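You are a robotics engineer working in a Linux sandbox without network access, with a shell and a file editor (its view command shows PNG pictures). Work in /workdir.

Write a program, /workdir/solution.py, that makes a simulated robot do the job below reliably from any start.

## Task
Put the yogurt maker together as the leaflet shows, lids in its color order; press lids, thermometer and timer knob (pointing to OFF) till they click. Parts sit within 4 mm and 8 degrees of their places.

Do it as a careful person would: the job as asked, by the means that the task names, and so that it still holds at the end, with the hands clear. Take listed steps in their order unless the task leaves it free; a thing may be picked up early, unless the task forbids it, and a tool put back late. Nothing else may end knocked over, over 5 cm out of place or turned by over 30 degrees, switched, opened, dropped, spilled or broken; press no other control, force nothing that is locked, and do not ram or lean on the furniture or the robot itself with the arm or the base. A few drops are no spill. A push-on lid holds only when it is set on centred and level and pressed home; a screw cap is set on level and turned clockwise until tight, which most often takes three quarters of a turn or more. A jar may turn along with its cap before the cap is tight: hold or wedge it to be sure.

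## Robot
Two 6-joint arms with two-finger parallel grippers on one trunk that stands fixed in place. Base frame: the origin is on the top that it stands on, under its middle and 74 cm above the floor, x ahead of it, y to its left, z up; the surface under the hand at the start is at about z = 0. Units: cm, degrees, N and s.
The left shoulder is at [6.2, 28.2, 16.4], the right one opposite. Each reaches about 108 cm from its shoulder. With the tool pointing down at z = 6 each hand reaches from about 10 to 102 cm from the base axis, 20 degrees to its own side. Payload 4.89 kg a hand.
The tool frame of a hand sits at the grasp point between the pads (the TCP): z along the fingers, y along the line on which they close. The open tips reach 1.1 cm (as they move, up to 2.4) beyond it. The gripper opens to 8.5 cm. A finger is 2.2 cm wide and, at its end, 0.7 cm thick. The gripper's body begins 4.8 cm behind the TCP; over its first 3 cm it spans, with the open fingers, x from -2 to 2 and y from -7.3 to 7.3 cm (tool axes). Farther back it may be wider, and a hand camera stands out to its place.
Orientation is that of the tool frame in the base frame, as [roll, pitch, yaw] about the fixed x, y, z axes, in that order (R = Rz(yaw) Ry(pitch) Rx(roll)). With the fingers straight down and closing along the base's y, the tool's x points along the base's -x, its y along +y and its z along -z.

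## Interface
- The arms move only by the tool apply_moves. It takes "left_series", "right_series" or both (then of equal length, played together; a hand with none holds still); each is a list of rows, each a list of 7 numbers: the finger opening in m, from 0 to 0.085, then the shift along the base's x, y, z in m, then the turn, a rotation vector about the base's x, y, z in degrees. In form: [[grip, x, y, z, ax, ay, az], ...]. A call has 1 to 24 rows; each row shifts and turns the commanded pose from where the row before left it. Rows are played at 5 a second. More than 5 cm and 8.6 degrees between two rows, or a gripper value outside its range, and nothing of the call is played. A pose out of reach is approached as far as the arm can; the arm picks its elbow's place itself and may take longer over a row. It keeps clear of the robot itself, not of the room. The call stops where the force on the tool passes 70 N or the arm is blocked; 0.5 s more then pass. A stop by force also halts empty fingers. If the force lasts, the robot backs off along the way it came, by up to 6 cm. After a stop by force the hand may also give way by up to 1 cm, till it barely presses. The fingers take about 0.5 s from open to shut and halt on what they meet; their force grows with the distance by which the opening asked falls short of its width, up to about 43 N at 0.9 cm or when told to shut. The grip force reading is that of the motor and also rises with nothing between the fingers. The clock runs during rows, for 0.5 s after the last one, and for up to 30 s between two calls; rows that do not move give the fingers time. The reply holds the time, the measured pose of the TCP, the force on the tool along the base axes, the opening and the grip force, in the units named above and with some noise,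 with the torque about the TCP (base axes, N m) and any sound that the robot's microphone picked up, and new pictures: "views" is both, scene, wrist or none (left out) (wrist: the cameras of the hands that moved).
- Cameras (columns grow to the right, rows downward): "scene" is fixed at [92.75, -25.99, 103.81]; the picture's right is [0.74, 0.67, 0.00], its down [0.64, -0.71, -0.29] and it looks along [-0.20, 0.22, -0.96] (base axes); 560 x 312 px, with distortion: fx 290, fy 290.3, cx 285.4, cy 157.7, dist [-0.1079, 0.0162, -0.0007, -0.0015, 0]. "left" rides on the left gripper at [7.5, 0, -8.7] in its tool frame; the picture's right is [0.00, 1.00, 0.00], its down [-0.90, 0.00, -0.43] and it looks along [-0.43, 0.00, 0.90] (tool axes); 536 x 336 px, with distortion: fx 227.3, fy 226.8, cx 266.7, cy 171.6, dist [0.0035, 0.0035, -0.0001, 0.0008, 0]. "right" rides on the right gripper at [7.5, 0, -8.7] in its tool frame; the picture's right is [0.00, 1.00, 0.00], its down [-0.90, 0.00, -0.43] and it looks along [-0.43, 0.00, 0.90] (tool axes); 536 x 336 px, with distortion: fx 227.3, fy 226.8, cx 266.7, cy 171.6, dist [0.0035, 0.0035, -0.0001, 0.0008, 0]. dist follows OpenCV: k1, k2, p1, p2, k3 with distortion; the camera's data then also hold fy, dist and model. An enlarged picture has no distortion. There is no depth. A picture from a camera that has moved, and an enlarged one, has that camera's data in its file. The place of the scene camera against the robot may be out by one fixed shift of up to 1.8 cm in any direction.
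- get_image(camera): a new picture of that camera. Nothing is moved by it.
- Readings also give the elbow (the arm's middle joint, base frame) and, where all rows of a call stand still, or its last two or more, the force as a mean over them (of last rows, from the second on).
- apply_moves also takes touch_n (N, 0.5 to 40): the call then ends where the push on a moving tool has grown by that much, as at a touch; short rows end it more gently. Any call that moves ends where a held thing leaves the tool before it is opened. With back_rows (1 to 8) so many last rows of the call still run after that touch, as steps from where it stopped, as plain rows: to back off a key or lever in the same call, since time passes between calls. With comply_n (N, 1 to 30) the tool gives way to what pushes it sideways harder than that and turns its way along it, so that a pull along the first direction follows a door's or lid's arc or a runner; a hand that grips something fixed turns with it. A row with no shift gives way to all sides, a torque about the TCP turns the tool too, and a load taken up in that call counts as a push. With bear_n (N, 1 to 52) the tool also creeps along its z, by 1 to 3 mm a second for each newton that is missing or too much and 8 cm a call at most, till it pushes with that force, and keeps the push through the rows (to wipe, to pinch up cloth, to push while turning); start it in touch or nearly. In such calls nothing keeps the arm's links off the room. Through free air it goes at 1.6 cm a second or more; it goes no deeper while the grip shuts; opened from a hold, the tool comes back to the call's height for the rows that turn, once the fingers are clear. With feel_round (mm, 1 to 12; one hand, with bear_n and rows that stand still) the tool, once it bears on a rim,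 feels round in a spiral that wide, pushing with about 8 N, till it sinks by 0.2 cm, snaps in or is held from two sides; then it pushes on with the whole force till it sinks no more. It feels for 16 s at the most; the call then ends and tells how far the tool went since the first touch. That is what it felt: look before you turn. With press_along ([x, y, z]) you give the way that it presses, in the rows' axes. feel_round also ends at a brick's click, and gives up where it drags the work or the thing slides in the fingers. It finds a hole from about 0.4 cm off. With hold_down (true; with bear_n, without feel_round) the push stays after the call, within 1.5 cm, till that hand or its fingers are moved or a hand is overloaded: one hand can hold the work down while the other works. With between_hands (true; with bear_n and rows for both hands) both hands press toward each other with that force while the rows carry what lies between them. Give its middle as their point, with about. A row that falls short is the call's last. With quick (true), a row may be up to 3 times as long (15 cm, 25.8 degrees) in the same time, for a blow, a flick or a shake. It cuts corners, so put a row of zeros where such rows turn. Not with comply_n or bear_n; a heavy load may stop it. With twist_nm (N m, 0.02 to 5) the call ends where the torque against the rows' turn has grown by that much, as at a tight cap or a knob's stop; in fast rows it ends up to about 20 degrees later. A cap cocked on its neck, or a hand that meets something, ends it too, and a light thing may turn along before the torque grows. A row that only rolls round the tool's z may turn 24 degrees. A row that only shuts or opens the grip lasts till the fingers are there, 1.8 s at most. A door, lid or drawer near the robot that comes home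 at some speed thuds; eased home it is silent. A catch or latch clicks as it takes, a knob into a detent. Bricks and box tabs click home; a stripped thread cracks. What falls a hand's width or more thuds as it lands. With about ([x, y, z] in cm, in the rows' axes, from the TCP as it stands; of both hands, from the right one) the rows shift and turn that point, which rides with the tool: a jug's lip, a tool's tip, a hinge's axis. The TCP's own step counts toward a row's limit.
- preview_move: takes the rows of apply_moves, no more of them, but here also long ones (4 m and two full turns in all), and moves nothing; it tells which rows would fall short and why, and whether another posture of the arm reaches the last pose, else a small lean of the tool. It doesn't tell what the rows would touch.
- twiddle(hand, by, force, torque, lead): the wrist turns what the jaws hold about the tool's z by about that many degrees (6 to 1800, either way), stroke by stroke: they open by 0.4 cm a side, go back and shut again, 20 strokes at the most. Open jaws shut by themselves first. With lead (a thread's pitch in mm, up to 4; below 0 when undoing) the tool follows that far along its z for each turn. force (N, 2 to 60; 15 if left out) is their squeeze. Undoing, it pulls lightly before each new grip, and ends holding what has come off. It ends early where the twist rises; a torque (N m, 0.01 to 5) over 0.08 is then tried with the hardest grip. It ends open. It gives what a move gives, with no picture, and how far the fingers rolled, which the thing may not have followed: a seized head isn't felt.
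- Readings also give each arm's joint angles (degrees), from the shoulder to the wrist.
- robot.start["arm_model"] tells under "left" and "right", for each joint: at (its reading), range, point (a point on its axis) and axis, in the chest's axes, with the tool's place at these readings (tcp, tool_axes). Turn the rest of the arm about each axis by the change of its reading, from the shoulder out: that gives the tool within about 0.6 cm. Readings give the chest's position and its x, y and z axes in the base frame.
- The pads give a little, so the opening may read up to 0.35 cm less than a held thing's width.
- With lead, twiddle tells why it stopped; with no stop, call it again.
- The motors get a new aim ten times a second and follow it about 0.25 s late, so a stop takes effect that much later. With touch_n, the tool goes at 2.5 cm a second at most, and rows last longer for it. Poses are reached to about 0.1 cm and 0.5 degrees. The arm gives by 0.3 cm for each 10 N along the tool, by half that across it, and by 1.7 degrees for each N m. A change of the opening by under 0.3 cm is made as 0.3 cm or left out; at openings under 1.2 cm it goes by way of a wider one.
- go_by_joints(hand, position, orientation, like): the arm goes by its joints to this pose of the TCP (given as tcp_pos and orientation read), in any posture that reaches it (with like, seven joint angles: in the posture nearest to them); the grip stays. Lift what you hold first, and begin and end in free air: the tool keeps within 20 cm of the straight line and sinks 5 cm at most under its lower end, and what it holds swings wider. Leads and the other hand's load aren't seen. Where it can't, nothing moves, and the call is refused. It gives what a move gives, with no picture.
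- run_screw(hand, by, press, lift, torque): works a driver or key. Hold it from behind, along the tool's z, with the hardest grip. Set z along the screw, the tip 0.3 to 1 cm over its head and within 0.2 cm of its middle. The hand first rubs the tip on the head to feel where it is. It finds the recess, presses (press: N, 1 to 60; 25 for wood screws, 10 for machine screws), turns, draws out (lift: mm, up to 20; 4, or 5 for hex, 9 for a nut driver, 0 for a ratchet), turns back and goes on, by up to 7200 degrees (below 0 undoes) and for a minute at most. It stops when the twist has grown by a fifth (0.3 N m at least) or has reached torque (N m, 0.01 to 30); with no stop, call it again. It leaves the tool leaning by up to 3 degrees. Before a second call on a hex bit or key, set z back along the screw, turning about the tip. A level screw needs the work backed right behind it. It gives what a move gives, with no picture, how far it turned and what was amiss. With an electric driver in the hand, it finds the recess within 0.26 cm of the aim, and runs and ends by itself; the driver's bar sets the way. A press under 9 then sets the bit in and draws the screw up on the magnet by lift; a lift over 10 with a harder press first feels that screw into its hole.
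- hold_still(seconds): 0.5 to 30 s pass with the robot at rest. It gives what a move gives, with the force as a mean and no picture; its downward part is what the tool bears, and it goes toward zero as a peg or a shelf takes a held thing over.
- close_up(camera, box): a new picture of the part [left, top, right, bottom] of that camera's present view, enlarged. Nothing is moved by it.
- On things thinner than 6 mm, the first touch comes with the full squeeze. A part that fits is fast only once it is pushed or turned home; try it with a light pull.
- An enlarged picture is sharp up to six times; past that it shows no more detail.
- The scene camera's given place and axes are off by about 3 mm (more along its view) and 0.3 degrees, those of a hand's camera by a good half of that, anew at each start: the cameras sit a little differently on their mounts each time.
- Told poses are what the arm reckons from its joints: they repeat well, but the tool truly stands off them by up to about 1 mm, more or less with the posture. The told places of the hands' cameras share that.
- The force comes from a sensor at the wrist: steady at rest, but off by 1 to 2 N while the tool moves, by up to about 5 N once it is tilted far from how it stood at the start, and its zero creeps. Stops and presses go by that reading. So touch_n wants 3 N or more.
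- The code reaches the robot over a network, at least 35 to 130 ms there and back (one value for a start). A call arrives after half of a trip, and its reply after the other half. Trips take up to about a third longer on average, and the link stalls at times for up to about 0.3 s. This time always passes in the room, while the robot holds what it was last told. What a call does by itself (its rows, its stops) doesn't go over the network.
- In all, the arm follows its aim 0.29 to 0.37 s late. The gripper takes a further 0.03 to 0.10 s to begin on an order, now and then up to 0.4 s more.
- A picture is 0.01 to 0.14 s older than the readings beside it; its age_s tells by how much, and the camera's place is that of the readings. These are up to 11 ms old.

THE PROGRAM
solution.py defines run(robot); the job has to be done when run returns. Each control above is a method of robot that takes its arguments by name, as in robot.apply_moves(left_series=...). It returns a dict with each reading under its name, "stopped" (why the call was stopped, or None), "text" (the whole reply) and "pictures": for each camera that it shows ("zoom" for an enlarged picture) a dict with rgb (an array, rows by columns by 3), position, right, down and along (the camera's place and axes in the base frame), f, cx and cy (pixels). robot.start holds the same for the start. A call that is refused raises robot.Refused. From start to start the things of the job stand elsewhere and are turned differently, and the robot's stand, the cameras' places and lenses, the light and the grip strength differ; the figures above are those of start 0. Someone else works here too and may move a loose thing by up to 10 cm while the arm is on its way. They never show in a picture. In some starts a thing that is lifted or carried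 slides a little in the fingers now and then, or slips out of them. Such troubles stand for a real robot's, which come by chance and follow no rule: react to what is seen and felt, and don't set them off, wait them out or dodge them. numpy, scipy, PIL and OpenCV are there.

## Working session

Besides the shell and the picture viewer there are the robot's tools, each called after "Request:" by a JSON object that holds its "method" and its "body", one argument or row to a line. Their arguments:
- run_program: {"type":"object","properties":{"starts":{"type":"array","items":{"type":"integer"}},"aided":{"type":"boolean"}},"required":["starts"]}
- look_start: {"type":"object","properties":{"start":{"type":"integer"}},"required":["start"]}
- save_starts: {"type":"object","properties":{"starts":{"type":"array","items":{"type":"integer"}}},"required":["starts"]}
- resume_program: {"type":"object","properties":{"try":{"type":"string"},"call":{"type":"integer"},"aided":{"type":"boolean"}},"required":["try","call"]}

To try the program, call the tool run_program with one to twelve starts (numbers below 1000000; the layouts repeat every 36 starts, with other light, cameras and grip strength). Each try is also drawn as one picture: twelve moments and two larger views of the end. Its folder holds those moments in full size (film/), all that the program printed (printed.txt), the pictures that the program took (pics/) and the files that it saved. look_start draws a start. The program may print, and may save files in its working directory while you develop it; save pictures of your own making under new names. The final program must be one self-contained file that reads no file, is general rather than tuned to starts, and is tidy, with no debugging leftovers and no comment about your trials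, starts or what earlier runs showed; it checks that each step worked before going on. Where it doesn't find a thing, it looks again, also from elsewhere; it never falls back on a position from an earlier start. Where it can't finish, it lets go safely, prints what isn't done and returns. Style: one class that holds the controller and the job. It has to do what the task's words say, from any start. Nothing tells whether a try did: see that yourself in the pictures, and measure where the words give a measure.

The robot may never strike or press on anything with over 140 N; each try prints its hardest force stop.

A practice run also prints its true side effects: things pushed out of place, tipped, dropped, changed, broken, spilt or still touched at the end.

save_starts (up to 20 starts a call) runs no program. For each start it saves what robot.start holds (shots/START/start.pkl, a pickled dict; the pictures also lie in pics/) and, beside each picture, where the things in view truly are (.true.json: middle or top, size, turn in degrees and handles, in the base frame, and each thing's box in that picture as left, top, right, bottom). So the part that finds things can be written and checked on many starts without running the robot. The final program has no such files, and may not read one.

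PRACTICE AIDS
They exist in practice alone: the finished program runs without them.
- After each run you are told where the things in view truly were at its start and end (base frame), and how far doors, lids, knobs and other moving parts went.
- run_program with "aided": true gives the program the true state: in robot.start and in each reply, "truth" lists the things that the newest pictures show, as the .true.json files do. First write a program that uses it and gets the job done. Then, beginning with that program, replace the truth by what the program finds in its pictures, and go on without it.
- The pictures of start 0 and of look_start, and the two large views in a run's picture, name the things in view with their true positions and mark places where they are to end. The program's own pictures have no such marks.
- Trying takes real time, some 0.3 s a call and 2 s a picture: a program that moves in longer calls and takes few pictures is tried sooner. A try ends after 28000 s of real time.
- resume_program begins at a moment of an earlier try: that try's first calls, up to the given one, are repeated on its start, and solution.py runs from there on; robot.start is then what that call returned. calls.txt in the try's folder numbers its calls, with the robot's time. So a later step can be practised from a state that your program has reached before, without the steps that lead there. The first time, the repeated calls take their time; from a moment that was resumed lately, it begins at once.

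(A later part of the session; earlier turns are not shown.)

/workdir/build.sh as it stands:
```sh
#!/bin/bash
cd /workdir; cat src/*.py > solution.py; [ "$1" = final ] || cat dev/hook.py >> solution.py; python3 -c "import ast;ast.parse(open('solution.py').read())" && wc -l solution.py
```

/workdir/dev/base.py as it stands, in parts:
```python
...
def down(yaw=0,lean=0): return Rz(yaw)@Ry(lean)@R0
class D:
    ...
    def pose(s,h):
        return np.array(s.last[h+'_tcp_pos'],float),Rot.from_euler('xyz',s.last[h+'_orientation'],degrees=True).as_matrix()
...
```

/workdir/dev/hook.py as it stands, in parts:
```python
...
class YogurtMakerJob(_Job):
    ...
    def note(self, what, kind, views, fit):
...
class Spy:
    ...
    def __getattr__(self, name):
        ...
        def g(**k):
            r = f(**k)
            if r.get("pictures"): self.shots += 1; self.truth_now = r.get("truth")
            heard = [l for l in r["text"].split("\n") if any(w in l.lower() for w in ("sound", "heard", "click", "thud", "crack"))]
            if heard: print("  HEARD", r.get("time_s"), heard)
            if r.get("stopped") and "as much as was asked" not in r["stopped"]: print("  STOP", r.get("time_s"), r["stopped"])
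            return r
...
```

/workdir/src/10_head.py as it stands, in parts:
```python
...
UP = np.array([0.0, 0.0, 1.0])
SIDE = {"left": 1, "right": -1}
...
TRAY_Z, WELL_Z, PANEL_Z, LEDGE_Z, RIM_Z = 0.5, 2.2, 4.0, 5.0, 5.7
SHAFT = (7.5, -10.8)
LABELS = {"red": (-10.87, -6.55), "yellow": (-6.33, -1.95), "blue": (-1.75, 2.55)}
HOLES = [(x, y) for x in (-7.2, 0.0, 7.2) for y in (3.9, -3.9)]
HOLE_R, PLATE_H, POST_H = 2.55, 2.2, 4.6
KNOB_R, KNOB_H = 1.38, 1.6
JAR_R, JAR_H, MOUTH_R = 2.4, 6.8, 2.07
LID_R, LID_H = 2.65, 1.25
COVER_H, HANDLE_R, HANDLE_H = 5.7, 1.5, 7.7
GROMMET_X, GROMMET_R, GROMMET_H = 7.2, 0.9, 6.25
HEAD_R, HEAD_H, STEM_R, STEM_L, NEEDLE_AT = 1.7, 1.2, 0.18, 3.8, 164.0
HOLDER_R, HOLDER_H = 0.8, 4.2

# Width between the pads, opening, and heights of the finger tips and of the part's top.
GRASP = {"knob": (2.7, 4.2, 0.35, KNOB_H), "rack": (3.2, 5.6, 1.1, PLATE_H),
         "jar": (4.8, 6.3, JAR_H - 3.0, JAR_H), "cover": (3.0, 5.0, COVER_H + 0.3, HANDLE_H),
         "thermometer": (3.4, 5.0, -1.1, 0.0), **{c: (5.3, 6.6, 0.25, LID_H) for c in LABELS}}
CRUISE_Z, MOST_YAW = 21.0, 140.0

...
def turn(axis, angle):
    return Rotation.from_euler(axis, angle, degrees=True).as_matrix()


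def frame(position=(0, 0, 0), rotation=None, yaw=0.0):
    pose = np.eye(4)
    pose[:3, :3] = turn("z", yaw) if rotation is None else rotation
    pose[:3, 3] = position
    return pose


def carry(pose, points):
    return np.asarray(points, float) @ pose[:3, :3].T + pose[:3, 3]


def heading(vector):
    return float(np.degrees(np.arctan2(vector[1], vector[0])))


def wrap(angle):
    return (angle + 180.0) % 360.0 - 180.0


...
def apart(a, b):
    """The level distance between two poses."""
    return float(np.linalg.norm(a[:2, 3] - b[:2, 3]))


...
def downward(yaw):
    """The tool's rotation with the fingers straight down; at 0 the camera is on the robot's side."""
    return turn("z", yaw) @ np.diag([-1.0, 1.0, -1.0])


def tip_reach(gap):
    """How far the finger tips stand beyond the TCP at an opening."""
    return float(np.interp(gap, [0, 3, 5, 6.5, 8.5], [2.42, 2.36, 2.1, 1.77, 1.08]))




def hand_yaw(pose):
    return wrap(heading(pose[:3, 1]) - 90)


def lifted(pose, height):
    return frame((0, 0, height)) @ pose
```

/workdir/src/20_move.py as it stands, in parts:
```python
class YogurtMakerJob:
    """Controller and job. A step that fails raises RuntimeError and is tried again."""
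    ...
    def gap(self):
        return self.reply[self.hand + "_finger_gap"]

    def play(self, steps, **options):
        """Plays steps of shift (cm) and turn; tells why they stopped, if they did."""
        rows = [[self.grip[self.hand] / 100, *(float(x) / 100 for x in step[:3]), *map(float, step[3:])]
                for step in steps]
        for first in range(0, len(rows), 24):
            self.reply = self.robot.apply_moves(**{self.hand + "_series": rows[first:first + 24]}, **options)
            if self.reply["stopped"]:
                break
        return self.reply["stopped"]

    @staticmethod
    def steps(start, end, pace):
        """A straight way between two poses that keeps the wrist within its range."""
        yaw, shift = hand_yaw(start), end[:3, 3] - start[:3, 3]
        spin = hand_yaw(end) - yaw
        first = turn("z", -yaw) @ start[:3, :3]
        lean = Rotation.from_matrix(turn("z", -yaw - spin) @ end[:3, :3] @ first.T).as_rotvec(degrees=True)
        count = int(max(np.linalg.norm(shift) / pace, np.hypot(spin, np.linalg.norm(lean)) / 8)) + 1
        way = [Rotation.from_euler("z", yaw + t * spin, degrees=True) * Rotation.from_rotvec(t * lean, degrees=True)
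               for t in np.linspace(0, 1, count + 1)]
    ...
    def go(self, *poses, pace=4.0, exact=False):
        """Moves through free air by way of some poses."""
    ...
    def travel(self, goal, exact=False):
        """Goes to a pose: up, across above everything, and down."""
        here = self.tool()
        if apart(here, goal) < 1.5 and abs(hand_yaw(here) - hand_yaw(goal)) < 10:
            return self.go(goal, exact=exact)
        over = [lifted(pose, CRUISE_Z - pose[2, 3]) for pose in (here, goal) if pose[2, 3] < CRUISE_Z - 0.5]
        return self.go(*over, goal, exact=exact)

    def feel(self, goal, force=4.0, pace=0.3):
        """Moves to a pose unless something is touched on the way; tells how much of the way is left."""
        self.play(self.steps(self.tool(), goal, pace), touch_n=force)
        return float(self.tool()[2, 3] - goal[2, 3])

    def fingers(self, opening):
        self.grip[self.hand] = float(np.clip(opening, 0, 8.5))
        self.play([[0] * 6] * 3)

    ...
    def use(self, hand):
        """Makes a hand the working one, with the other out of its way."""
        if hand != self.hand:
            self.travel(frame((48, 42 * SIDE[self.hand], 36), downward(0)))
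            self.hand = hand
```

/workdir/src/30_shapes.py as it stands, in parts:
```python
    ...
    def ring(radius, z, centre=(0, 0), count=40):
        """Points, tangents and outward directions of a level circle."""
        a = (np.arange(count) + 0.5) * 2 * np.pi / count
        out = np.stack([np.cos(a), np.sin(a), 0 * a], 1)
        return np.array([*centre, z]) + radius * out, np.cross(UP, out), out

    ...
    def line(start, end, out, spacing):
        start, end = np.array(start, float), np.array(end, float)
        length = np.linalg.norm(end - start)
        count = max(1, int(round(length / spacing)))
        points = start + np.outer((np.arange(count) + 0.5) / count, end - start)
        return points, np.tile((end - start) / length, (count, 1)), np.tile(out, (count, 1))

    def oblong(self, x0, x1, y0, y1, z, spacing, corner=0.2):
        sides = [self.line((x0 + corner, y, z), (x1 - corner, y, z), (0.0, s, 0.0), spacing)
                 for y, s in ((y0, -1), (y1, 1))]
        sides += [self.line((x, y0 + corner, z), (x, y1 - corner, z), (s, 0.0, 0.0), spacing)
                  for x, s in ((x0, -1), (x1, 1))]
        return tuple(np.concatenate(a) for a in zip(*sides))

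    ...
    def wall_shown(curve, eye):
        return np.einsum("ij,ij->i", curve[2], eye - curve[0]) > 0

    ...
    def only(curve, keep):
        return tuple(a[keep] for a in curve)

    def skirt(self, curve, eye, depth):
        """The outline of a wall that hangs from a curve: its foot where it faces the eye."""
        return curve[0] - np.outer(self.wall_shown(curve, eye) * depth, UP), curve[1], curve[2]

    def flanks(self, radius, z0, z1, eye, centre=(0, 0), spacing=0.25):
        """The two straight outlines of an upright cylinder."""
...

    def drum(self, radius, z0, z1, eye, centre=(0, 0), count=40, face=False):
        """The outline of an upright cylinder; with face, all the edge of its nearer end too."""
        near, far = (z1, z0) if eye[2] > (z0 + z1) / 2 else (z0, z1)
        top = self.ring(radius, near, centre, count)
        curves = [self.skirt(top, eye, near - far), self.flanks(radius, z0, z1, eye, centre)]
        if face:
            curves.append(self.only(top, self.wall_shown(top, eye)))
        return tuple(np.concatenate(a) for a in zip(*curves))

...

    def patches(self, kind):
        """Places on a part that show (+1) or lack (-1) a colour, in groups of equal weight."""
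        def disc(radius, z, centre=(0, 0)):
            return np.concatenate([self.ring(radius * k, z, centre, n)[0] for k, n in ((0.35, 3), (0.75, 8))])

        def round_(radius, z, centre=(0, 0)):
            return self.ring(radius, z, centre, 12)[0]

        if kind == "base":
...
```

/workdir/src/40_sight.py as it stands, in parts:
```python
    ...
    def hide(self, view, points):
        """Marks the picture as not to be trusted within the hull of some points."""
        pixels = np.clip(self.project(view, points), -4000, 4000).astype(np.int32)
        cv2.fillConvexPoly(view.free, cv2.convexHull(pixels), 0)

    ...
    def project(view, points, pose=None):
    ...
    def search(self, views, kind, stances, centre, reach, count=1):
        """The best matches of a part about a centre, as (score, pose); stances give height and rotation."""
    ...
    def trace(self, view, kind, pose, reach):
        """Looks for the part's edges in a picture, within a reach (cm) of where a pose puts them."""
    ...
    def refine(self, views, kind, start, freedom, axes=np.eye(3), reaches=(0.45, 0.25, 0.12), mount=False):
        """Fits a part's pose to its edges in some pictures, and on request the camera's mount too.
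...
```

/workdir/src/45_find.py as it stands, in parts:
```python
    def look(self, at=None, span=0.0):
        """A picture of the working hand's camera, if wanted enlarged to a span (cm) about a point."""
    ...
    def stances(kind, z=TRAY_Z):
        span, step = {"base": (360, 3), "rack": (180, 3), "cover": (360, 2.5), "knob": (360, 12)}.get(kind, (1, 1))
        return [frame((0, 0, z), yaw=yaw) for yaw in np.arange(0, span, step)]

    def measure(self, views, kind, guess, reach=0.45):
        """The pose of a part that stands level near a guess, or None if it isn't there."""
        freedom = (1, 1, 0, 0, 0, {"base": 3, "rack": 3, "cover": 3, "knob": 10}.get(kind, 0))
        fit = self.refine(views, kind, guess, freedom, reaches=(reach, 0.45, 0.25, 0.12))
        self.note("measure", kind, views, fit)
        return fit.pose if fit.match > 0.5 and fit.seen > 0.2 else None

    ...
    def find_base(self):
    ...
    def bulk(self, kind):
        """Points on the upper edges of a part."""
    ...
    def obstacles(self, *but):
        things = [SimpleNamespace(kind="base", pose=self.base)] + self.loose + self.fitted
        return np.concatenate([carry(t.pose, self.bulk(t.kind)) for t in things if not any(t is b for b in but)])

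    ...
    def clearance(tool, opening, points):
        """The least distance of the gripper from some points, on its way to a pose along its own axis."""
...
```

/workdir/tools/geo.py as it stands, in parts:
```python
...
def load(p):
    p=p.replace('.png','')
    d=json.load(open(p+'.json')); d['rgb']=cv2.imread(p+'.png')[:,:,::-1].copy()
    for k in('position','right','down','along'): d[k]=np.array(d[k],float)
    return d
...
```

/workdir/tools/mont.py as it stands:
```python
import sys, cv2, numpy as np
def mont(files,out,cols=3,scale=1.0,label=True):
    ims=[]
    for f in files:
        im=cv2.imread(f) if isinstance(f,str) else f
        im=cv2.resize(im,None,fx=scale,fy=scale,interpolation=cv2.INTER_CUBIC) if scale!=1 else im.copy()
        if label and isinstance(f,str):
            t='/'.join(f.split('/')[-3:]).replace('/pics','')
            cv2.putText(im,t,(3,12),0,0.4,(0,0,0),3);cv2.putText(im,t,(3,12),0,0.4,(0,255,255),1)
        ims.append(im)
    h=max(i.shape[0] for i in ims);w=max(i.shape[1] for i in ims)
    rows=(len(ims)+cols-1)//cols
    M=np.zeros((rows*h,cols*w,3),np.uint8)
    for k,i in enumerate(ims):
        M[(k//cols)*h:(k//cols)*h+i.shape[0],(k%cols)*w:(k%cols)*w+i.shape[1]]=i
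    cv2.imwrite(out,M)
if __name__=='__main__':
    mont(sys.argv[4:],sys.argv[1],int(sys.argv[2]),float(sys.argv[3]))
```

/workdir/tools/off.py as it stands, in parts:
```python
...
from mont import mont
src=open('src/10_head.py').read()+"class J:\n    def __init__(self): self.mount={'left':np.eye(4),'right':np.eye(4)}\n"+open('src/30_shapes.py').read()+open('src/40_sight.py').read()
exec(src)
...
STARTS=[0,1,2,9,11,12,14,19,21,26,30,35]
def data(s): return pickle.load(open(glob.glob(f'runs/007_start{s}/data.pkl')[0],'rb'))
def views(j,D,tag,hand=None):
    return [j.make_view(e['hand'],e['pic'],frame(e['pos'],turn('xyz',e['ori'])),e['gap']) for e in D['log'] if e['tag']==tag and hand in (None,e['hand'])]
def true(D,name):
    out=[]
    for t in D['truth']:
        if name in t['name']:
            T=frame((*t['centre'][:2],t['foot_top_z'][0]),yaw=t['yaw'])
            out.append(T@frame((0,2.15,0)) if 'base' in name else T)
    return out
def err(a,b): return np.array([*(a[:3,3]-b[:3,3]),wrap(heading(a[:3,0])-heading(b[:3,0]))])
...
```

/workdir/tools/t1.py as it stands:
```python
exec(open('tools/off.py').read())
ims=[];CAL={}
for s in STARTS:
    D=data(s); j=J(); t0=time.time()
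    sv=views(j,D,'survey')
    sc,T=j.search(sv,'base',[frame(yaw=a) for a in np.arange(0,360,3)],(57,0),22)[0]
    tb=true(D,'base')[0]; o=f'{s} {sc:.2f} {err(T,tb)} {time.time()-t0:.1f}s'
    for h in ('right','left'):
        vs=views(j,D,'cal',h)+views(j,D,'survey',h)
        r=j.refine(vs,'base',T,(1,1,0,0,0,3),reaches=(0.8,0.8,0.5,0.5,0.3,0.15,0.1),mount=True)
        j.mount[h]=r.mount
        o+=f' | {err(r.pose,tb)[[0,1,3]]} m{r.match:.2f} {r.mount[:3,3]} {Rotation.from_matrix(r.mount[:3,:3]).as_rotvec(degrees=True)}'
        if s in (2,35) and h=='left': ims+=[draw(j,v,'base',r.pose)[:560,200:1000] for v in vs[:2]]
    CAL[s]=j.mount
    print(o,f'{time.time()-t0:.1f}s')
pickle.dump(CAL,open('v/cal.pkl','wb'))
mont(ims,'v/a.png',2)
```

```bash
cd /workdir && python3 - <<'E'
p='src/30_shapes.py'; s=open(p).read()
a=s.index('    def drum('); b=s.index('    def patches(')
s=s[:a]+'''    def drum(self, radius, z0, z1, eye, centre=(0, 0), count=40, fillet=0.0, face=False):
        """The outline of an upright cylinder with rounded edges; with face, all its nearer end too."""
        near, far, sign = (z1, z0, 1) if eye[2] > (z0 + z1) / 2 else (z0, z1, -1)
        end = self.ring(radius - fillet, near - sign * fillet, centre, count)
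        points, tangents, outs = self.skirt(end, eye, near - far - 2 * sign * fillet)
        normals = np.cross(tangents, eye - points) * sign
        points = points + fillet * normals / np.linalg.norm(normals, axis=1, keepdims=True)
        curves = [(points, tangents, outs), self.flanks(radius, z0 + fillet, z1 - fillet, eye, centre)]
        if face:
            edge = self.ring(radius - 0.3 * fillet, near - 0.3 * sign * fillet, centre, count)
            curves.append(self.only(edge, self.wall_shown(edge, eye)))
        return tuple(np.concatenate(a) for a in zip(*curves))

    def outline(self, kind, eye):
        """The edges of a part as seen from an eye in its frame: points, tangents, outsides, tints."""
        if kind == "base":
            inner = self.oblong(-11.6, 11.6, -8.1, 8.1, RIM_Z, 0.8, 0.8)
            curves = [(self.skirt(self.oblong(-11.99, 11.99, -8.49, 8.49, RIM_Z, 0.8, 0.4), eye, 0.7), "green"),
                      (self.skirt((inner[0], inner[1], -inner[2]), eye, 0.55), "green")]
            hidden = -8.5 - max(0.0, eye[1] + 8.5) * (RIM_Z - PANEL_Z) / (eye[2] - RIM_Z) - 0.2
            for (x0, y0, x1, y1), out, tint in PANEL_EDGES:
                edge = self.line((x0, y0, PANEL_Z - 0.02), (x1, y1, PANEL_Z - 0.02), (*out, 0.0), 0.45)
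                curves.append((self.only(edge, edge[0][:, 1] < hidden), tint))
        elif kind == "shaft":
            curves = [(self.ring(PIN_R, SHAFT_H, count=24), "any")]
        elif kind == "rack":
            rims = [self.ring(HOLE_R, PLATE_H, hole, 28) for hole in HOLES]
            rims = [(p, t, -o) for p, t, o in rims] + [self.oblong(-10.6, 10.6, -7.1, 7.1, PLATE_H, 0.7)]
            curves = [(self.only(c, ~self.wall_shown(c, eye)), "any") for c in rims]
        elif kind == "knob":
            curves = [(self.drum(KNOB_R, 0, KNOB_H, eye, fillet=KNOB_F), "dark"),
                      (self.oblong(PX0, PX1, -PW, PW, PZ, 0.06, 0.08), "light")]
        elif kind == "jar":
            curves = [(self.ring(MOUTH_R, MOUTH_Z, count=60), "line")]
        elif kind in LABELS:
            curves = [(self.drum(LID_R, LID_0, LID_H, eye, count=60, fillet=LID_F, face=True), kind)]
        elif kind == "cover":
            curves = [(self.drum(HANDLE_R, HANDLE_0, HANDLE_H, eye, fillet=HANDLE_F), "green"),
                      (self.drum(GROMMET_R, GROMMET_0, GROMMET_H, eye, (GROMMET_X, 0), fillet=GROMMET_F), "dark")]
        elif kind == "holder":
            curves = [(self.flanks(HOLDER_R, 0.6, HOLDER_H - 0.3, eye), "dark"),
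                      (self.ring(BORE_R, HOLDER_H, count=16), "dark"),
                      (self.ring(HOLDER_R, HOLDER_H, count=20), "any")]
        else:
            stem = self.flanks(STEM_R, -HEAD_H - STEM_L + 0.3, -HEAD_H - 0.1, eye, spacing=0.2)
            if eye[2] > -HEAD_H:
                behind = (-HEAD_H - stem[0][:, 2]) / (eye[2] - stem[0][:, 2]) * np.linalg.norm(eye[:2])
                stem = self.only(stem, behind > HEAD_R + 0.2)
            curves = [(self.drum(HEAD_R, -HEAD_H, 0, eye, fillet=HEAD_F, face=True), "any"), (stem, "any")]
        points, tangents, outs = (np.concatenate([c[k] for c, _ in curves]) for k in range(3))
        return points, tangents, outs, np.concatenate([np.full(len(c[0]), t, object) for c, t in curves])

'''+s[b:]
open(p,'w').write(s)
p='src/10_head.py'; s=open(p).read()
s=s.replace('''LABELS = {"red": (-10.87, -6.55), "yellow": (-6.33, -1.95), "blue": (-1.75, 2.55)}''','''LABELS = {"red": (-11.0, -6.65), "yellow": (-6.42, -2.07), "blue": (-1.83, 2.53)}
PANEL_EDGES = [((a + 0.3, -10.9, b - 0.3, -10.9), (0, 1), colour) for colour, (a, b) in LABELS.items()] + [
    ((-11, -12.1, -11, -11.2), (-1, 0), "red"), ((2.53, -12.1, 2.53, -11.2), (1, 0), "blue"),
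    ((-11, -9.1, 11, -9.1), (0, 1), "dark"), ((3, -12.41, 11, -12.41), (0, -1), "dark"),
    ((-11.4, -10.8, -11.4, -9.3), (-1, 0), "dark"), ((11.4, -12.2, 11.4, -9.3), (1, 0), "dark")]
PIN_R, SHAFT_H, KNOB_F, PX0, PX1, PW, PZ, MOUTH_Z = 0.2, 0.9, 0.1, 0.1, 1.38, 0.15, 1.62, 6.75
LID_0, LID_F, HANDLE_0, HANDLE_F, GROMMET_0, GROMMET_F, BORE_R, HEAD_F = 0.0, 0.15, 5.7, 0.3, 5.7, 0.1, 0.28, 0.1''')
open(p,'w').write(s)
E
python3 tools/t1.py | cut -c1-200
cat > tools/tune.py <<'E'
def tune(j,S,names,axes_free,iters=4,prior=3.0,reach=0.15):
    """S: list of [views,kind,pose,freedom]"""
    G=globals(); N=len(names)
    def dT(x): return frame(x[:3],Rotation.from_rotvec(x[3:],degrees=True).as_matrix())
    for it in range(iters):
        H=np.zeros((N,N)); g=np.zeros(N); M=[]
        for rec in S:
            vs,kind,T,fr=rec
            r=j.refine(vs,kind,T,fr,reaches=(0.3,0.15,0.1)); rec[2]=T=r.pose; M.append(r.match)
            rows=[];res=[]
            for v in vs:
                t=j.trace(v,kind,T,reach); eye=carry(np.linalg.inv(T),v.pose[:3,3])
                def f(T_,pts): return np.sum((j.project(v,carry(T_,pts))-t.found)*t.across,1)
                e=f(T,t.points); w=t.trust/np.sqrt(1+(e/0.6)**2); Jc=[]
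                for k in names:
                    G[k]+=1e-5; pts=j.outline(kind,eye)[0]; G[k]-=1e-5
                    Jc.append((f(T,pts)-e)/1e-5 if len(pts)==len(e) else 0*e)
                for k in np.nonzero(fr)[0]:
                    x=np.eye(6)[k]*1e-3; T2=frame(T[:3,3]+x[:3],dT(x)[:3,:3]@T[:3,:3]); Jc.append((f(T2,t.points)-e)/1e-3)
                Jc=np.array(Jc).T; Jc[np.abs(Jc)>300]=0
                rows.append(Jc*w[:,None]); res.append(e*w)
            Jm=np.concatenate(rows); e=np.concatenate(res); B=Jm[:,N:]; Q=Jm[:,:N]-B@np.linalg.lstsq(B,Jm[:,:N],rcond=None)[0]
            H+=Q.T@Q; g+=Q.T@e
        d=-np.linalg.solve(H+np.eye(N)*prior**2*len(S),g)
        for k,x in zip(names,d): G[k]+=float(x)
        print({k:round(G[k],3) for k in names},f'match {np.mean(M):.2f}')
E
cat > tools/t4.py <<'E'
exec(open('tools/off.py').read()); exec(open('tools/tune.py').read())
CAL=pickle.load(open('v/cal.pkl','rb'))
L=[];C=[];K=[];Jr=[];Hh=[];Th=[];Rk=[];TC=[]
j=J()
for s in STARTS:
    D=data(s); j.mount=CAL[s]
    for c in LABELS:
        for T in true(D,c+' jar lid'): L.append([views(j,D,'lid')+views(j,D,'cover'),c,T,(1,1,0,0,0,0)])
    if s!=12: C.append([views(j,D,'cover')+views(j,D,'leaflet')+views(j,D,'tray','left'),'cover',true(D,'cover')[0],(1,1,0,0,0,3)]); TC.append(true(D,'cover')[0])
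    tj=true(D,'yogurt jar'); v=views(j,D,'knob')
    K.append([v+views(j,D,'tray','right'),'knob',j.search(v,'knob',[frame((0,0,TRAY_Z),yaw=a) for a in np.arange(-60,10,4)],tj[0][:2,3]+(-2.4,-6.7),3)[0][1],(1,1,0,0,0,10)])
    Jr+=[[views(j,D,'jar')+views(j,D,'knob')+views(j,D,'rack'),'jar',T,(1,1,0,0,0,0)] for T in tj[:3]]
    Rk.append([views(j,D,'rack')+views(j,D,'tray','right'),'rack',true(D,'rack')[0],(1,1,0,0,0,3)])
    th=[t for t in D['truth']+D['truth2'] if 'thermo' in t['name']][0]; v=views(j,D,'thermo')
    Hh.append([v,'holder',j.search(v,'holder',[frame((0,0,TRAY_Z))],th['centre'],8)[0][1],(1,1,0,0,0,0)])
    if s!=35: Th.append([v,'thermometer',j.search(v,'thermometer',[frame((0,0,TRAY_Z+HEAD_R),turn('z',a)@turn('y',90)) for a in np.arange(0,360,6)],th['centre'],4)[0][1],(1,1,0,0,0,10)])
tune(j,L,['LID_R','LID_H','LID_0','LID_F'],0)
tune(j,C,['HANDLE_R','HANDLE_H','HANDLE_0','HANDLE_F','GROMMET_R','GROMMET_H','GROMMET_0','GROMMET_F','GROMMET_X'],0,6)
print(np.array([err(c[2],t) for c,t in zip(C,TC)]).T)
tune(j,K,['KNOB_R','KNOB_H','KNOB_F','PX0','PX1','PW','PZ'],0)
tune(j,Jr,['MOUTH_R','MOUTH_Z'],0,2)
tune(j,Rk,['HOLE_R','PLATE_H'],0,2)
tune(j,Hh,['HOLDER_R','HOLDER_H','BORE_R'],0,3)
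tune(j,Th,['HEAD_R','HEAD_H','HEAD_F','STEM_R'],0,4)
E
python3 tools/t4.py
```

```text
0 0.77 [-0.1  -0.01  0.   -1.  ] 1.4s | [ 0.03  0.   -0.31] m0.88 [0.32 0.17 0.32] [-0.01  0.05 -0.13] | [-0.   -0.02 -0.43] m0.94 [-0.1   0.07 -0.02] [-0.1   0.09  0.22] 1.8s
1 0.77 [-0.15 -0.29  0.    1.  ] 1.5s | [-0.03 -0.02 -0.51] m0.94 [ 0.2   0.05 -0.  ] [-0.08 -0.09  0.08] | [-0.06 -0.1  -0.5 ] m0.93 [ 0.15  0.19 -0.11] [-0.14  0.16  0.02] 1.9s
2 0.63 [-0.11  0.55  0.   -2.  ] 1.5s | [ 0.06  0.11 -0.58] m0.92 [-0.14  0.02  0.14] [ 0.16 -0.01  0.28] | [ 0.01  0.1  -0.28] m0.90 [ 0.12 -0.07 -0.16] [-0.05 -0.07 -0.16] 2.0s
9 0.89 [-0.16 -0.07  0.    0.  ] 1.5s | [-0.08 -0.03 -0.25] m0.94 [0.24 0.18 0.15] [-0.23 -0.22 -0.05] | [ 0.01  0.02 -0.04] m0.93 [ 0.1   0.16 -0.09] [0.01 0.13 0.09] 1.9s
11 0.75 [-0.2   0.02  0.   -1.  ] 1.6s | [-0.09 -0.13  0.36] m0.89 [ 0.15 -0.09  0.06] [-0.35 -0.14  0.02] | [ 0.03 -0.07  0.62] m0.92 [0.07 0.03 0.06] [-0.05  0.2  -0.15] 2.0s
12 0.59 [-0.25  0.01  0.    0.  ] 1.5s | [-0.01  0.1  -0.12] m0.91 [ 0.09  0.02 -0.05] [-0.09  0.03 -0.07] | [-0.03  0.02 -0.1 ] m0.91 [-0.17  0.03  0.2 ] [-0.1   0.12 -0.11] 1.9s
14 0.70 [-0.35 -0.01  0.    0.  ] 1.5s | [-0.08  0.04 -0.1 ] m0.93 [-0.    0.13 -0.21] [-0.14  0.23  0.15] | [ 0.03  0.   -0.21] m0.95 [ 0.01  0.07 -0.42] [0.05 0.01 0.11] 1.9s
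19 0.82 [-0.1 -0.   0.   0. ] 1.5s | [-0.03  0.08 -0.09] m0.91 [-0.08  0.15 -0.23] [-0.21 -0.    0.15] | [ 0.04 -0.04 -0.03] m0.91 [ 0.05 -0.22  0.05] [-0.15  0.04  0.05] 2.0s
21 0.56 [-0.35 -0.19  0.    1.  ] 1.6s | [-0.02 -0.04  0.27] m0.89 [-0.11 -0.13 -0.41] [-0.2   0.07  0.1 ] | [ 0.06 -0.    0.24] m0.91 [-0.07 -0.13  0.1 ] [-0.05  0.06  0.07] 2.1s
26 0.82 [ 0.1  -0.09  0.    0.  ] 1.6s | [ 0.15  0.06 -0.41] m0.94 [-0.09  0.04 -0.28] [-0.16  0.15  0.25] | [ 0.09  0.02 -0.39] m0.94 [ 0.05 -0.    0.11] [-0.04 -0.14 -0.22] 2.0s
30 0.86 [-0.15 -0.04  0.    1.  ] 1.6s | [ 0.06 -0.06  0.01] m0.95 [-0.12  0.23 -0.01] [-0.01  0.12  0.08] | [0.03 0.01 0.02] m0.93 [-0.06  0.1  -0.41] [-0.09  0.11  0.11] 2.1s
35 0.62 [0.18 0.46 0.   0.  ] 1.6s | [ 0.08  0.02 -0.22] m0.86 [-0.13  0.05  0.78] [ 0.01 -0.2   0.06] | [ 0.18  0.02 -0.31] m0.90 [-0.13  0.   -0.06] [ 0.01 -0.09  0.25] 2.1s
{'LID_R': 2.632, 'LID_H': 1.228, 'LID_0': 0.145, 'LID_F': 0.026} match 0.68
{'LID_R': 2.624, 'LID_H': 1.205, 'LID_0': 0.266, 'LID_F': -0.065} match 0.73
{'LID_R': 2.62, 'LID_H': 1.194, 'LID_0': 0.323, 'LID_F': -0.107} match 0.79
{'LID_R': 2.618, 'LID_H': 1.191, 'LID_0': 0.347, 'LID_F': -0.125} match 0.80
{'HANDLE_R': 1.46, 'HANDLE_H': 7.646, 'HANDLE_0': 5.506, 'HANDLE_F': 0.232, 'GROMMET_R': 0.88, 'GROMMET_H': 6.067, 'GROMMET_0': 5.548, 'GROMMET_F': 0.035, 'GROMMET_X': 7.196} match 0.80
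{'HANDLE_R': 1.446, 'HANDLE_H': 7.637, 'HANDLE_0': 5.44, 'HANDLE_F': 0.216, 'GROMMET_R': 0.877, 'GROMMET_H': 6.003, 'GROMMET_0': 5.539, 'GROMMET_F': -0.013, 'GROMMET_X': 7.198} match 0.95
{'HANDLE_R': 1.439, 'HANDLE_H': 7.636, 'HANDLE_0': 5.412, 'HANDLE_F': 0.21, 'GROMMET_R': 0.876, 'GROMMET_H': 5.97, 'GROMMET_0': 5.553, 'GROMMET_F': -0.051, 'GROMMET_X': 7.196} match 0.96
{'HANDLE_R': 1.435, 'HANDLE_H': 7.636, 'HANDLE_0': 5.399, 'HANDLE_F': 0.206, 'GROMMET_R': 0.875, 'GROMMET_H': 5.947, 'GROMMET_0': 5.569, 'GROMMET_F': -0.081, 'GROMMET_X': 7.194} match 0.96
{'HANDLE_R': 1.432, 'HANDLE_H': 7.636, 'HANDLE_0': 5.393, 'HANDLE_F': 0.203, 'GROMMET_R': 0.874, 'GROMMET_H': 5.93, 'GROMMET_0': 5.585, 'GROMMET_F': -0.106, 'GROMMET_X': 7.193} match 0.96
{'HANDLE_R': 1.431, 'HANDLE_H': 7.636, 'HANDLE_0': 5.39, 'HANDLE_F': 0.202, 'GROMMET_R': 0.873, 'GROMMET_H': 5.917, 'GROMMET_0': 5.598, 'GROMMET_F': -0.127, 'GROMMET_X': 7.192} match 0.96
[[ 0.01 -0.04  0.01  0.02  0.06  0.15  0.08  0.06  0.07  0.04  0.18]
 [-0.03 -0.09  0.06  0.04 -0.04 -0.04 -0.03 -0.05  0.02 -0.07 -0.07]
 [ 0.    0.    0.    0.    0.    0.    0.    0.    0.    0.    0.  ]
 [-0.42  0.13  0.55  0.15  0.31  0.35  0.14  0.35  0.07 -0.02  0.4 ]]
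{'KNOB_R': 1.369, 'KNOB_H': 1.694, 'KNOB_F': 0.191, 'PX0': 0.08, 'PX1': 1.328, 'PW': 0.155, 'PZ': 1.694} match 0.93
{'KNOB_R': 1.367, 'KNOB_H': 1.747, 'KNOB_F': 0.241, 'PX0': 0.076, 'PX1': 1.313, 'PW': 0.156, 'PZ': 1.727} match 0.95
{'KNOB_R': 1.366, 'KNOB_H': 1.773, 'KNOB_F': 0.265, 'PX0': 0.075, 'PX1': 1.31, 'PW': 0.156, 'PZ': 1.743} match 0.96
{'KNOB_R': 1.366, 'KNOB_H': 1.786, 'KNOB_F': 0.277, 'PX0': 0.075, 'PX1': 1.309, 'PW': 0.156, 'PZ': 1.751} match 0.97
{'MOUTH_R': 2.064, 'MOUTH_Z': 6.802} match 0.92
{'MOUTH_R': 2.063, 'MOUTH_Z': 6.815} match 0.99
{'HOLE_R': 2.526, 'PLATE_H': 2.232} match 1.00
{'HOLE_R': 2.523, 'PLATE_H': 2.236} match 1.00
{'HOLDER_R': 0.797, 'HOLDER_H': 4.279, 'BORE_R': 0.259} match 0.79
{'HOLDER_R': 0.796, 'HOLDER_H': 4.304, 'BORE_R': 0.255} match 0.87
{'HOLDER_R': 0.796, 'HOLDER_H': 4.313, 'BORE_R': 0.253} match 0.87
{'HEAD_R': 1.697, 'HEAD_H': 1.198, 'HEAD_F': 0.082, 'STEM_R': 0.164} match 0.71
{'HEAD_R': 1.694, 'HEAD_H': 1.197, 'HEAD_F': 0.071, 'STEM_R': 0.151} match 0.70
{'HEAD_R': 1.693, 'HEAD_H': 1.196, 'HEAD_F': 0.063, 'STEM_R': 0.141} match 0.69
{'HEAD_R': 1.693, 'HEAD_H': 1.195, 'HEAD_F': 0.057, 'STEM_R': 0.132} match 0.69
```

```bash
cd /workdir && python3 - <<'E'
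p='src/10_head.py'; s=open(p).read()
a=s.index('PIN_R, SHAFT_H'); b=s.index('# Width between')
s=s[:a]+'''HOLES = [(x, y) for x in (-7.2, 0.0, 7.2) for y in (3.9, -3.9)]
PIN_R, SHAFT_H = 0.2, 0.9
HOLE_R, PLATE_H, POST_H = 2.53, 2.22, 4.6
KNOB_R, KNOB_H = 1.37, 1.75
JAR_R, JAR_H, MOUTH_R = 2.4, 6.8, 2.063
LID_R, LID_H = 2.62, 1.22
COVER_H, HANDLE_R, HANDLE_H = 5.55, 1.44, 7.65
GROMMET_X, GROMMET_R, GROMMET_H = 7.2, 0.88, 6.0
HEAD_R, HEAD_H, STEM_R, STEM_L, NEEDLE_AT = 1.695, 1.2, 0.16, 3.8, 164.0
HOLDER_R, HOLDER_H, BORE_R = 0.8, 4.3, 0.255

'''+s[b:]
s=s.replace('"rack": (3.2, 5.6','"rack": (2.7, 5.4').replace('(3.0, 5.0, COVER_H + 0.3','(2.9, 5.0, COVER_H + 0.45')
s=s.replace('''def hand_yaw(pose):
    return wrap(heading(pose[:3, 1]) - 90)


''','').replace("CRUISE_Z, MOST_YAW = 21.0, 140.0","CRUISE_Z, WRIST_RANGE = 21.0, 165.0")
open(p,'w').write(s)
p='src/30_shapes.py'; s=open(p).read()
s=s.replace('fillet=KNOB_F','fillet=0.25').replace('self.oblong(PX0, PX1, -PW, PW, PZ, 0.06, 0.08)','self.oblong(0.075, 1.31, -0.156, 0.156, KNOB_H - 0.01, 0.06, 0.08)')
s=s.replace('MOUTH_Z','JAR_H').replace('self.drum(LID_R, LID_0, LID_H, eye, count=60, fillet=LID_F, face=True)','self.ring(LID_R, LID_H, count=60)')
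s=s.replace('HANDLE_0','COVER_H - 0.15').replace('HANDLE_F','0.2').replace('GROMMET_0','COVER_H').replace(', fillet=GROMMET_F','').replace('HEAD_F','0.06')
open(p,'w').write(s)
p='src/20_move.py'; s=open(p).read()
s=s.replace('''    @staticmethod
    def steps(start, end, pace):''','''    def yaw(self, pose):
        """The yaw of a tool pose, within the turn that the working hand's wrist can make."""
        middle = -15 * SIDE[self.hand]
        return wrap(heading(pose[:3, 1]) - 90 - middle) + middle

    def strain(self, pose):
        """By how much the wrist would have to turn past its range for a tool pose."""
        ahead, inward = pose[0, 3] - 6.2, 42 - SIDE[self.hand] * pose[1, 3]
        swing = np.degrees(np.arctan2(inward, ahead) - np.arcsin(min(1, 13.3 / np.hypot(ahead, inward))))
        return max(0.0, abs(swing + SIDE[self.hand] * self.yaw(pose)) - WRIST_RANGE)

    def steps(self, start, end, pace):''').replace('hand_yaw(','self.yaw(')
open(p,'w').write(s)
E
cat > src/50_job.py <<'E'
    # ---------------------------------------------------------------- handling

    @staticmethod
    def grasp_pose(kind, pose, yaw):
        width, _, tips, _ = GRASP[kind]
        return frame(carry(pose, (0, 0, tips)) + tip_reach(width) * UP, downward(yaw))

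    def plan(self, part, seat):
        """The hand's yaws for taking a part and for setting it on its seat, with the most room."""
        kind, opening = part.kind, GRASP[part.kind][1]
        points = self.obstacles(part)

        def merit(pose, yaw, spare):
            tool = self.grasp_pose(kind, pose, yaw)
            room = self.clearance(tool, opening - spare, points)
            return min(room, 0.3) * 4 + min(room, 1.2) - abs(yaw) / 400 - self.strain(tool)

        if kind == "jar" or kind in LABELS:
            yaws = np.arange(-150.0, 151, 5)
            return max(yaws, key=lambda a: merit(part.pose, a, 0)), max(yaws, key=lambda a: merit(seat, a, 0.5))
        own, wanted = heading(part.pose[:3, 0]), heading(seat[:3, 0])
        across = {"rack": (0, 180), "knob": (75, 105, 255, 285), "cover": (180,)}.get(kind, np.arange(0, 360, 10))
        pairs = [(wrap(own + a), wrap(wanted + a + flip)) for a in across for flip in ((0, 180) if kind == "rack" else (0,))]
        return max(pairs, key=lambda p: merit(part.pose, p[0], 0) + merit(seat, p[1], 0.5))

    def close_look(self, kind, pose):
        return self.look(carry(pose, (0, 0, GRASP[kind][3])), {"rack": 30, "cover": 30, "knob": 5}.get(kind, 7.5))

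    def pick(self, part, seat):
        """Takes a part; gives its pose in the tool's frame and the yaw for setting it down."""
        kind = part.kind
        width, opening, tips, top = GRASP[kind]
        big = kind in ("rack", "cover")
        self.use(part.hand)
        self.grip[self.hand] = opening
        yaw, _ = self.plan(part, seat)
        self.travel(lifted(self.grasp_pose(kind, part.pose, yaw), top - tips + (12 if big else 7)))
        view = self.look(carry(part.pose, (0, 0, top)), 30 if big else 14)
        score, pose = self.search([view], kind, self.stances(kind), part.pose[:2, 3], 3)[0]
        part.pose = self.measure([view], kind, pose)
        yaw, final = self.plan(part, seat)
        self.go(lifted(self.grasp_pose(kind, part.pose, yaw), top - tips + 1.0), exact=True)
        part.pose = self.measure([self.close_look(kind, part.pose)], kind, part.pose)
        grasp = self.grasp_pose(kind, part.pose, yaw)
        left = self.feel(grasp)
        self.fingers(width - 1.0)
        print("grasp", kind, "yaws", round(yaw), round(final), "left", round(left, 2), "gap", self.gap(), self.reply[self.hand + "_grip_force"])
        part.pose = self.measure([self.close_look(kind, part.pose)], kind, part.pose)
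        held = np.linalg.inv(self.tool()) @ part.pose
        self.go(lifted(self.tool(), 2), pace=1.0)
        return held, final

    def in_hand(self, view, kind, held):
        turns = {"knob": 8, "cover": 2, "rack": 1}.get(kind, 0)
        fit = self.refine([view], kind, view.tool @ held, (0.3, 0.1, 0.3, 0, 3, turns), view.tool[:3, :3])
        self.note("in hand", kind, [view], fit)
        return np.linalg.inv(view.tool) @ fit.pose

    def aim(self, kind, held, seat, yaw):
        """The tool's pose that puts a held part on a seat, with about the given yaw."""
        pose = seat @ np.linalg.inv(held)
        spin = wrap(yaw - self.yaw(pose))
        if kind == "rack":
            spin = 180 * round(spin / 180)
        elif kind != "jar" and kind not in LABELS:
            spin = 0
        return seat @ frame(yaw=spin) @ np.linalg.inv(held)

    def press(self, pose, top):
        self.go(lifted(self.tool(), 2.5))
        self.fingers(0)
        pad = frame(carry(pose, (0, 0, top)) + tip_reach(0) * UP, self.tool()[:3, :3])
        self.go(lifted(pad, 1.0), exact=True)
        print("tips touch", round(self.feel(lifted(pad, -0.6), pace=0.2) - 0.6, 2))
        for _ in range(8):
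            self.play([[0, 0, -0.1, 0, 0, 0]] * 2)
            print("press", round(self.tool()[2, 3] - pad[2, 3], 2), self.reply[self.hand + "_wrist_force"])
            if "snap" in self.reply["text"] or self.reply["stopped"]:
                break
        self.play([[0, 0, 0.6, 0, 0, 0]] * 4)

    def put(self, part, held, yaw, host, place, entry):
        kind = part.kind
        goal = self.aim(kind, held, host.pose @ place, yaw)
        self.travel(lifted(goal, entry + 4) @ frame((-3.5, 0, 0)))
        view = self.look()
        new = self.in_hand(self.close_look(kind, view.tool @ held), kind, held)
        print("held", held[:3, 3], "->", new[:3, 3], Rotation.from_matrix(new[:3, :3] @ held[:3, :3].T).as_rotvec(degrees=True))
        shape = carry(view.tool @ held, self.bulk(kind))
        free = view.free.copy()
        if kind != "cover":
            self.hide(view, np.concatenate([shape, shape - GRASP[kind][3] * UP * (kind != "rack")]))
        if kind == "rack":
            windows = np.zeros_like(free)
            for hole in HOLES:
                cv2.fillConvexPoly(windows, self.project(view, carry(view.tool @ held, self.ring(2.2, 2.05, hole)[0])).astype(np.int32), 1)
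            view.free |= free & windows
        host.pose = self.measure([view], host.kind, host.pose)
        seat = host.pose @ place
        if kind == "knob":
            view = self.look(seat[:3, 3], 6)
            seat = self.measure([view], "shaft", seat)
            print("shaft in base", carry(np.linalg.inv(host.pose), seat[:3, 3]))
        goal = self.aim(kind, held, seat, yaw)
        self.go(lifted(goal, entry + 4), lifted(goal, entry + 0.7), exact=True)
        left = self.feel(lifted(goal, -0.5)) - 0.5
        print("put", kind, "left", round(left, 2), self.reply[self.hand + "_wrist_force"], self.reply[self.hand + "_ft_torque"])
        if kind == "knob" and left > 0.5:
            self.play([[0] * 6] * 3, bear_n=10, feel_round=3)
            print("felt", self.tool()[:3, 3] - goal[:3, 3])
        if kind in LABELS or kind in ("knob", "thermometer"):
            for _ in range(3):
                self.play([[0, 0, -0.1, 0, 0, 0]] * 2)
                print("push", round(self.tool()[2, 3] - goal[2, 3], 2), self.reply[self.hand + "_wrist_force"])
                snapped = "snap" in self.reply["text"]
                if snapped:
                    break
            self.go(self.tool())
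        part.pose = self.tool() @ held
        self.fingers(GRASP[kind][1] - 0.5)
        if (kind in LABELS or kind in ("knob", "thermometer")) and not snapped:
            self.press(part.pose, GRASP[kind][3])
        self.go(lifted(self.tool(), 8))
        part.pose = self.measure([self.close_look(kind, seat)], kind, seat)
        print("placed", kind, carry(np.linalg.inv(seat), part.pose[:3, 3]))
        self.loose = [p for p in self.loose if p is not part]
        self.fitted.append(part)

    def fit(self, kind, host, place, entry):
        part = min((p for p in self.loose if p.kind == kind), key=lambda p: apart(p.pose, self.base))
        self.use(part.hand)
        held, yaw = self.pick(part, host.pose @ place)
        self.put(part, held, yaw, host, place, entry)
        return part

    def run(self):
        self.find_base()
        base = SimpleNamespace(kind="base", pose=self.base)
        self.fit("knob", base, frame((*SHAFT, PANEL_Z), yaw=180), 0.9)
        rack = self.fit("rack", base, frame((0, 0, WELL_Z)), LEDGE_Z - WELL_Z + 0.7)
        jars = [self.fit("jar", rack, frame((*hole, 0)), 3.5) for hole in HOLES]
        for jar, colour in zip(jars, ["red", "red", "yellow", "yellow", "blue", "blue"]):
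            self.fit(colour, jar, frame((0, 0, JAR_H - 1.0)), 1.0)
        self.fit("cover", base, frame((0, 0, LEDGE_Z)), 4.5)


def run(robot):
    YogurtMakerJob(robot).run()
E
sed -i 's/"heard", "click"/"heard", "snap", "click"/' dev/hook.py; ./build.sh
```

```text
820 solution.py
```

Request:
{"method": "run_program", "body": {
  "starts": [3],
  "aided": true
}}

```text
start 3: the program crashed; ended at 112 s after 68 calls; force stops 0; side effects: none; picture: runs/010_start3/film.png
truly, at the start (base frame, cm): yogurt maker base middle [49.6, -7.0, 2.9], turned 90.0 degrees; jar rack middle [39.6, -34.7, 2.8], turned 93.0 degrees; yogurt jar middle [60.3, -41.5, 3.9], turned 93.0 degrees; yogurt jar middle [52.5, -41.9, 3.9], turned 93.0 degrees; yogurt jar middle [60.0, -33.7, 3.9], turned 93.0 degrees; yogurt jar middle [52.1, -34.0, 3.9], turned 93.0 degrees; yogurt jar middle [59.6, -25.8, 3.9], turned 93.0 degrees; yogurt jar middle [51.7, -26.1, 3.9], turned 93.0 degrees; clear cover middle [39.0, 21.9, 4.4], turned 91.0 degrees; red jar lid middle [51.9, 21.0, 1.1], turned 91.0 degrees; red jar lid middle [59.6, 29.1, 1.1], turned 91.0 degrees; yellow jar lid middle [59.8, 13.1, 1.1], turned 91.0 degrees; yellow jar lid middle [51.8, 29.0, 1.1], turned 91.0 degrees; blue jar lid middle [59.7, 21.1, 1.1], turned 91.0 degrees; blue jar lid middle [52.0, 13.0, 1.1], turned 91.0 degrees; dial thermometer middle [56.9, 35.9, 3.4], turned 91.0 degrees
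truly, at the end (base frame, cm): yogurt maker base middle [49.6, -7.0, 2.9], turned 90.0 degrees; jar rack middle [41.8, -40.4, 2.8], turned 92.0 degrees; yogurt jar middle [60.3, -41.6, 3.9], turned 93.0 degrees; yogurt jar middle [52.4, -41.9, 3.9], turned 93.0 degrees; yogurt jar middle [60.0, -33.7, 3.9], turned 93.0 degrees; yogurt jar middle [52.1, -34.0, 3.9], turned 93.0 degrees; yogurt jar middle [59.6, -25.8, 3.9], turned 93.0 degrees; yogurt jar middle [51.7, -26.1, 3.9], turned 93.0 degrees; clear cover middle [39.0, 21.9, 4.4], turned 91.0 degrees; red jar lid middle [51.9, 21.0, 1.1], turned 91.0 degrees; red jar lid middle [59.6, 29.1, 1.1], turned 91.0 degrees; yellow jar lid middle [59.8, 13.1, 1.1], turned 91.0 degrees; yellow jar lid middle [51.8, 29.0, 1.1], turned 91.0 degrees; blue jar lid middle [59.7, 21.1, 1.1], turned 91.0 degrees; blue jar lid middle [52.0, 13.0, 1.1], turned 91.0 degrees; dial thermometer middle [56.9, 35.9, 3.4], turned 91.0 degrees
 -48.4    0.5 ] yaw -17.5 tilt 0.0 match 0.93 seen 1.00 
grasp knob yaws 87 15 left 0.04 gap 2.67 46.7
  #13 t=62.0 measure knob at [ 58.1  -48.39   0.5 ] yaw -17.5 tilt 0.0 match 0.77 seen 0.55 
  #15 t=69.0 in hand knob at [61.56  1.57  8.88] yaw -91.2 tilt 4.1 match 1.00 seen 0.55 
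held [-0.02  0.06  2.77] -> [-0.09  0.05  2.82] [0.   4.28 1.6 ]
  #14 t=69.0 measure base at [47.34 -7.    0.  ] yaw 90.3 tilt 0.0 match 1.00 seen 0.53 err [-0.11  0.01 -0.05] yaw 0.3 truetilt 0
  #16 t=69.0 measure shaft at [58.12  0.49  4.  ] yaw -89.7 tilt 0.0 match 0.99 seen 1.00 
shaft in base [  7.44 -10.82   4.  ]
put knob left -0.15 [-0.5, -0.4, 0.4] [0.04, -0.06, 0.02]
push -0.15 [0.8, 0.1, 4.1]
push -0.16 [-2.1, -1.4, 8.8]
push -0.16 [-1.4, -0.7, 12.9]
tips touch 0.27
press 0.26 [-1.3, -0.7, 4.5]
press 0.26 [-2.1, -1.2, 8.9]
press 0.25 [-3.3, -2.1, 13.2]
press 0.24 [-4.5, -2.7, 17.5]
press 0.23 [-6.9, -1.6, 21.6]
press 0.22 [-6.6, -2.9, 23.8]
  HEARD 99.1 ['heard: snap']
press 0.11 [-7.3, -4.6, 28.8]
  #17 t=102.4 measure knob at [58.06  0.49  4.  ] yaw -90.4 tilt 0.0 match 0.99 seen 1.00 
placed knob [-0.   -0.05  0.  ]
  #18 t=107.0 measure rack at [ 39.54 -34.65   0.5 ] yaw 92.5 tilt 0.0 match 1.00 seen 0.90 err [-0.06  0.05 -0.  ] yaw -0.5 truetilt 0
  #19 t=111.4 measure rack at [ 39.28 -34.77   0.5 ] yaw 90.3 tilt 0.0 match 0.22 seen 0.46 err [-2.52  5.63 -0.  ] yaw -1.7 truetilt 0
Traceback (most recent call last):
  File "solution.py", line 818, in run
    YogurtMakerJob(Spy(robot)).run()
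    ~~~~~~~~~~~~~~~~~~~~~~~~~~~~~~^^
  File "solution.py", line 773, in run
    rack = self.fit("rack", base, frame((0, 0, WELL_Z)), LEDGE_Z - WELL_Z + 0.7)
  File "solution.py", line 765, in fit
    held, yaw = self.pick(part, host.pose @ place)
                ~~~~~~~~~^^^^^^^^^^^^^^^^^^^^^^^^^
  File "solution.py", line 677, in pick
    grasp = self.grasp_pose(kind, part.pose, yaw)
  File "solution.py", line 639, in grasp_pose
    return frame(carry(pose, (0, 0, tips)) + tip_reach(width) * UP, downward(yaw))
                 ~~~~~^^^^^^^^^^^^^^^^^^^^
  File "solution.py", line 64, in carry
    return np.asarray(points, float) @ pose[:3, :3].T + pose[:3, 3]
                                       ~~~~^^^^^^^^
TypeError: 'NoneType' object is not subscriptable
```

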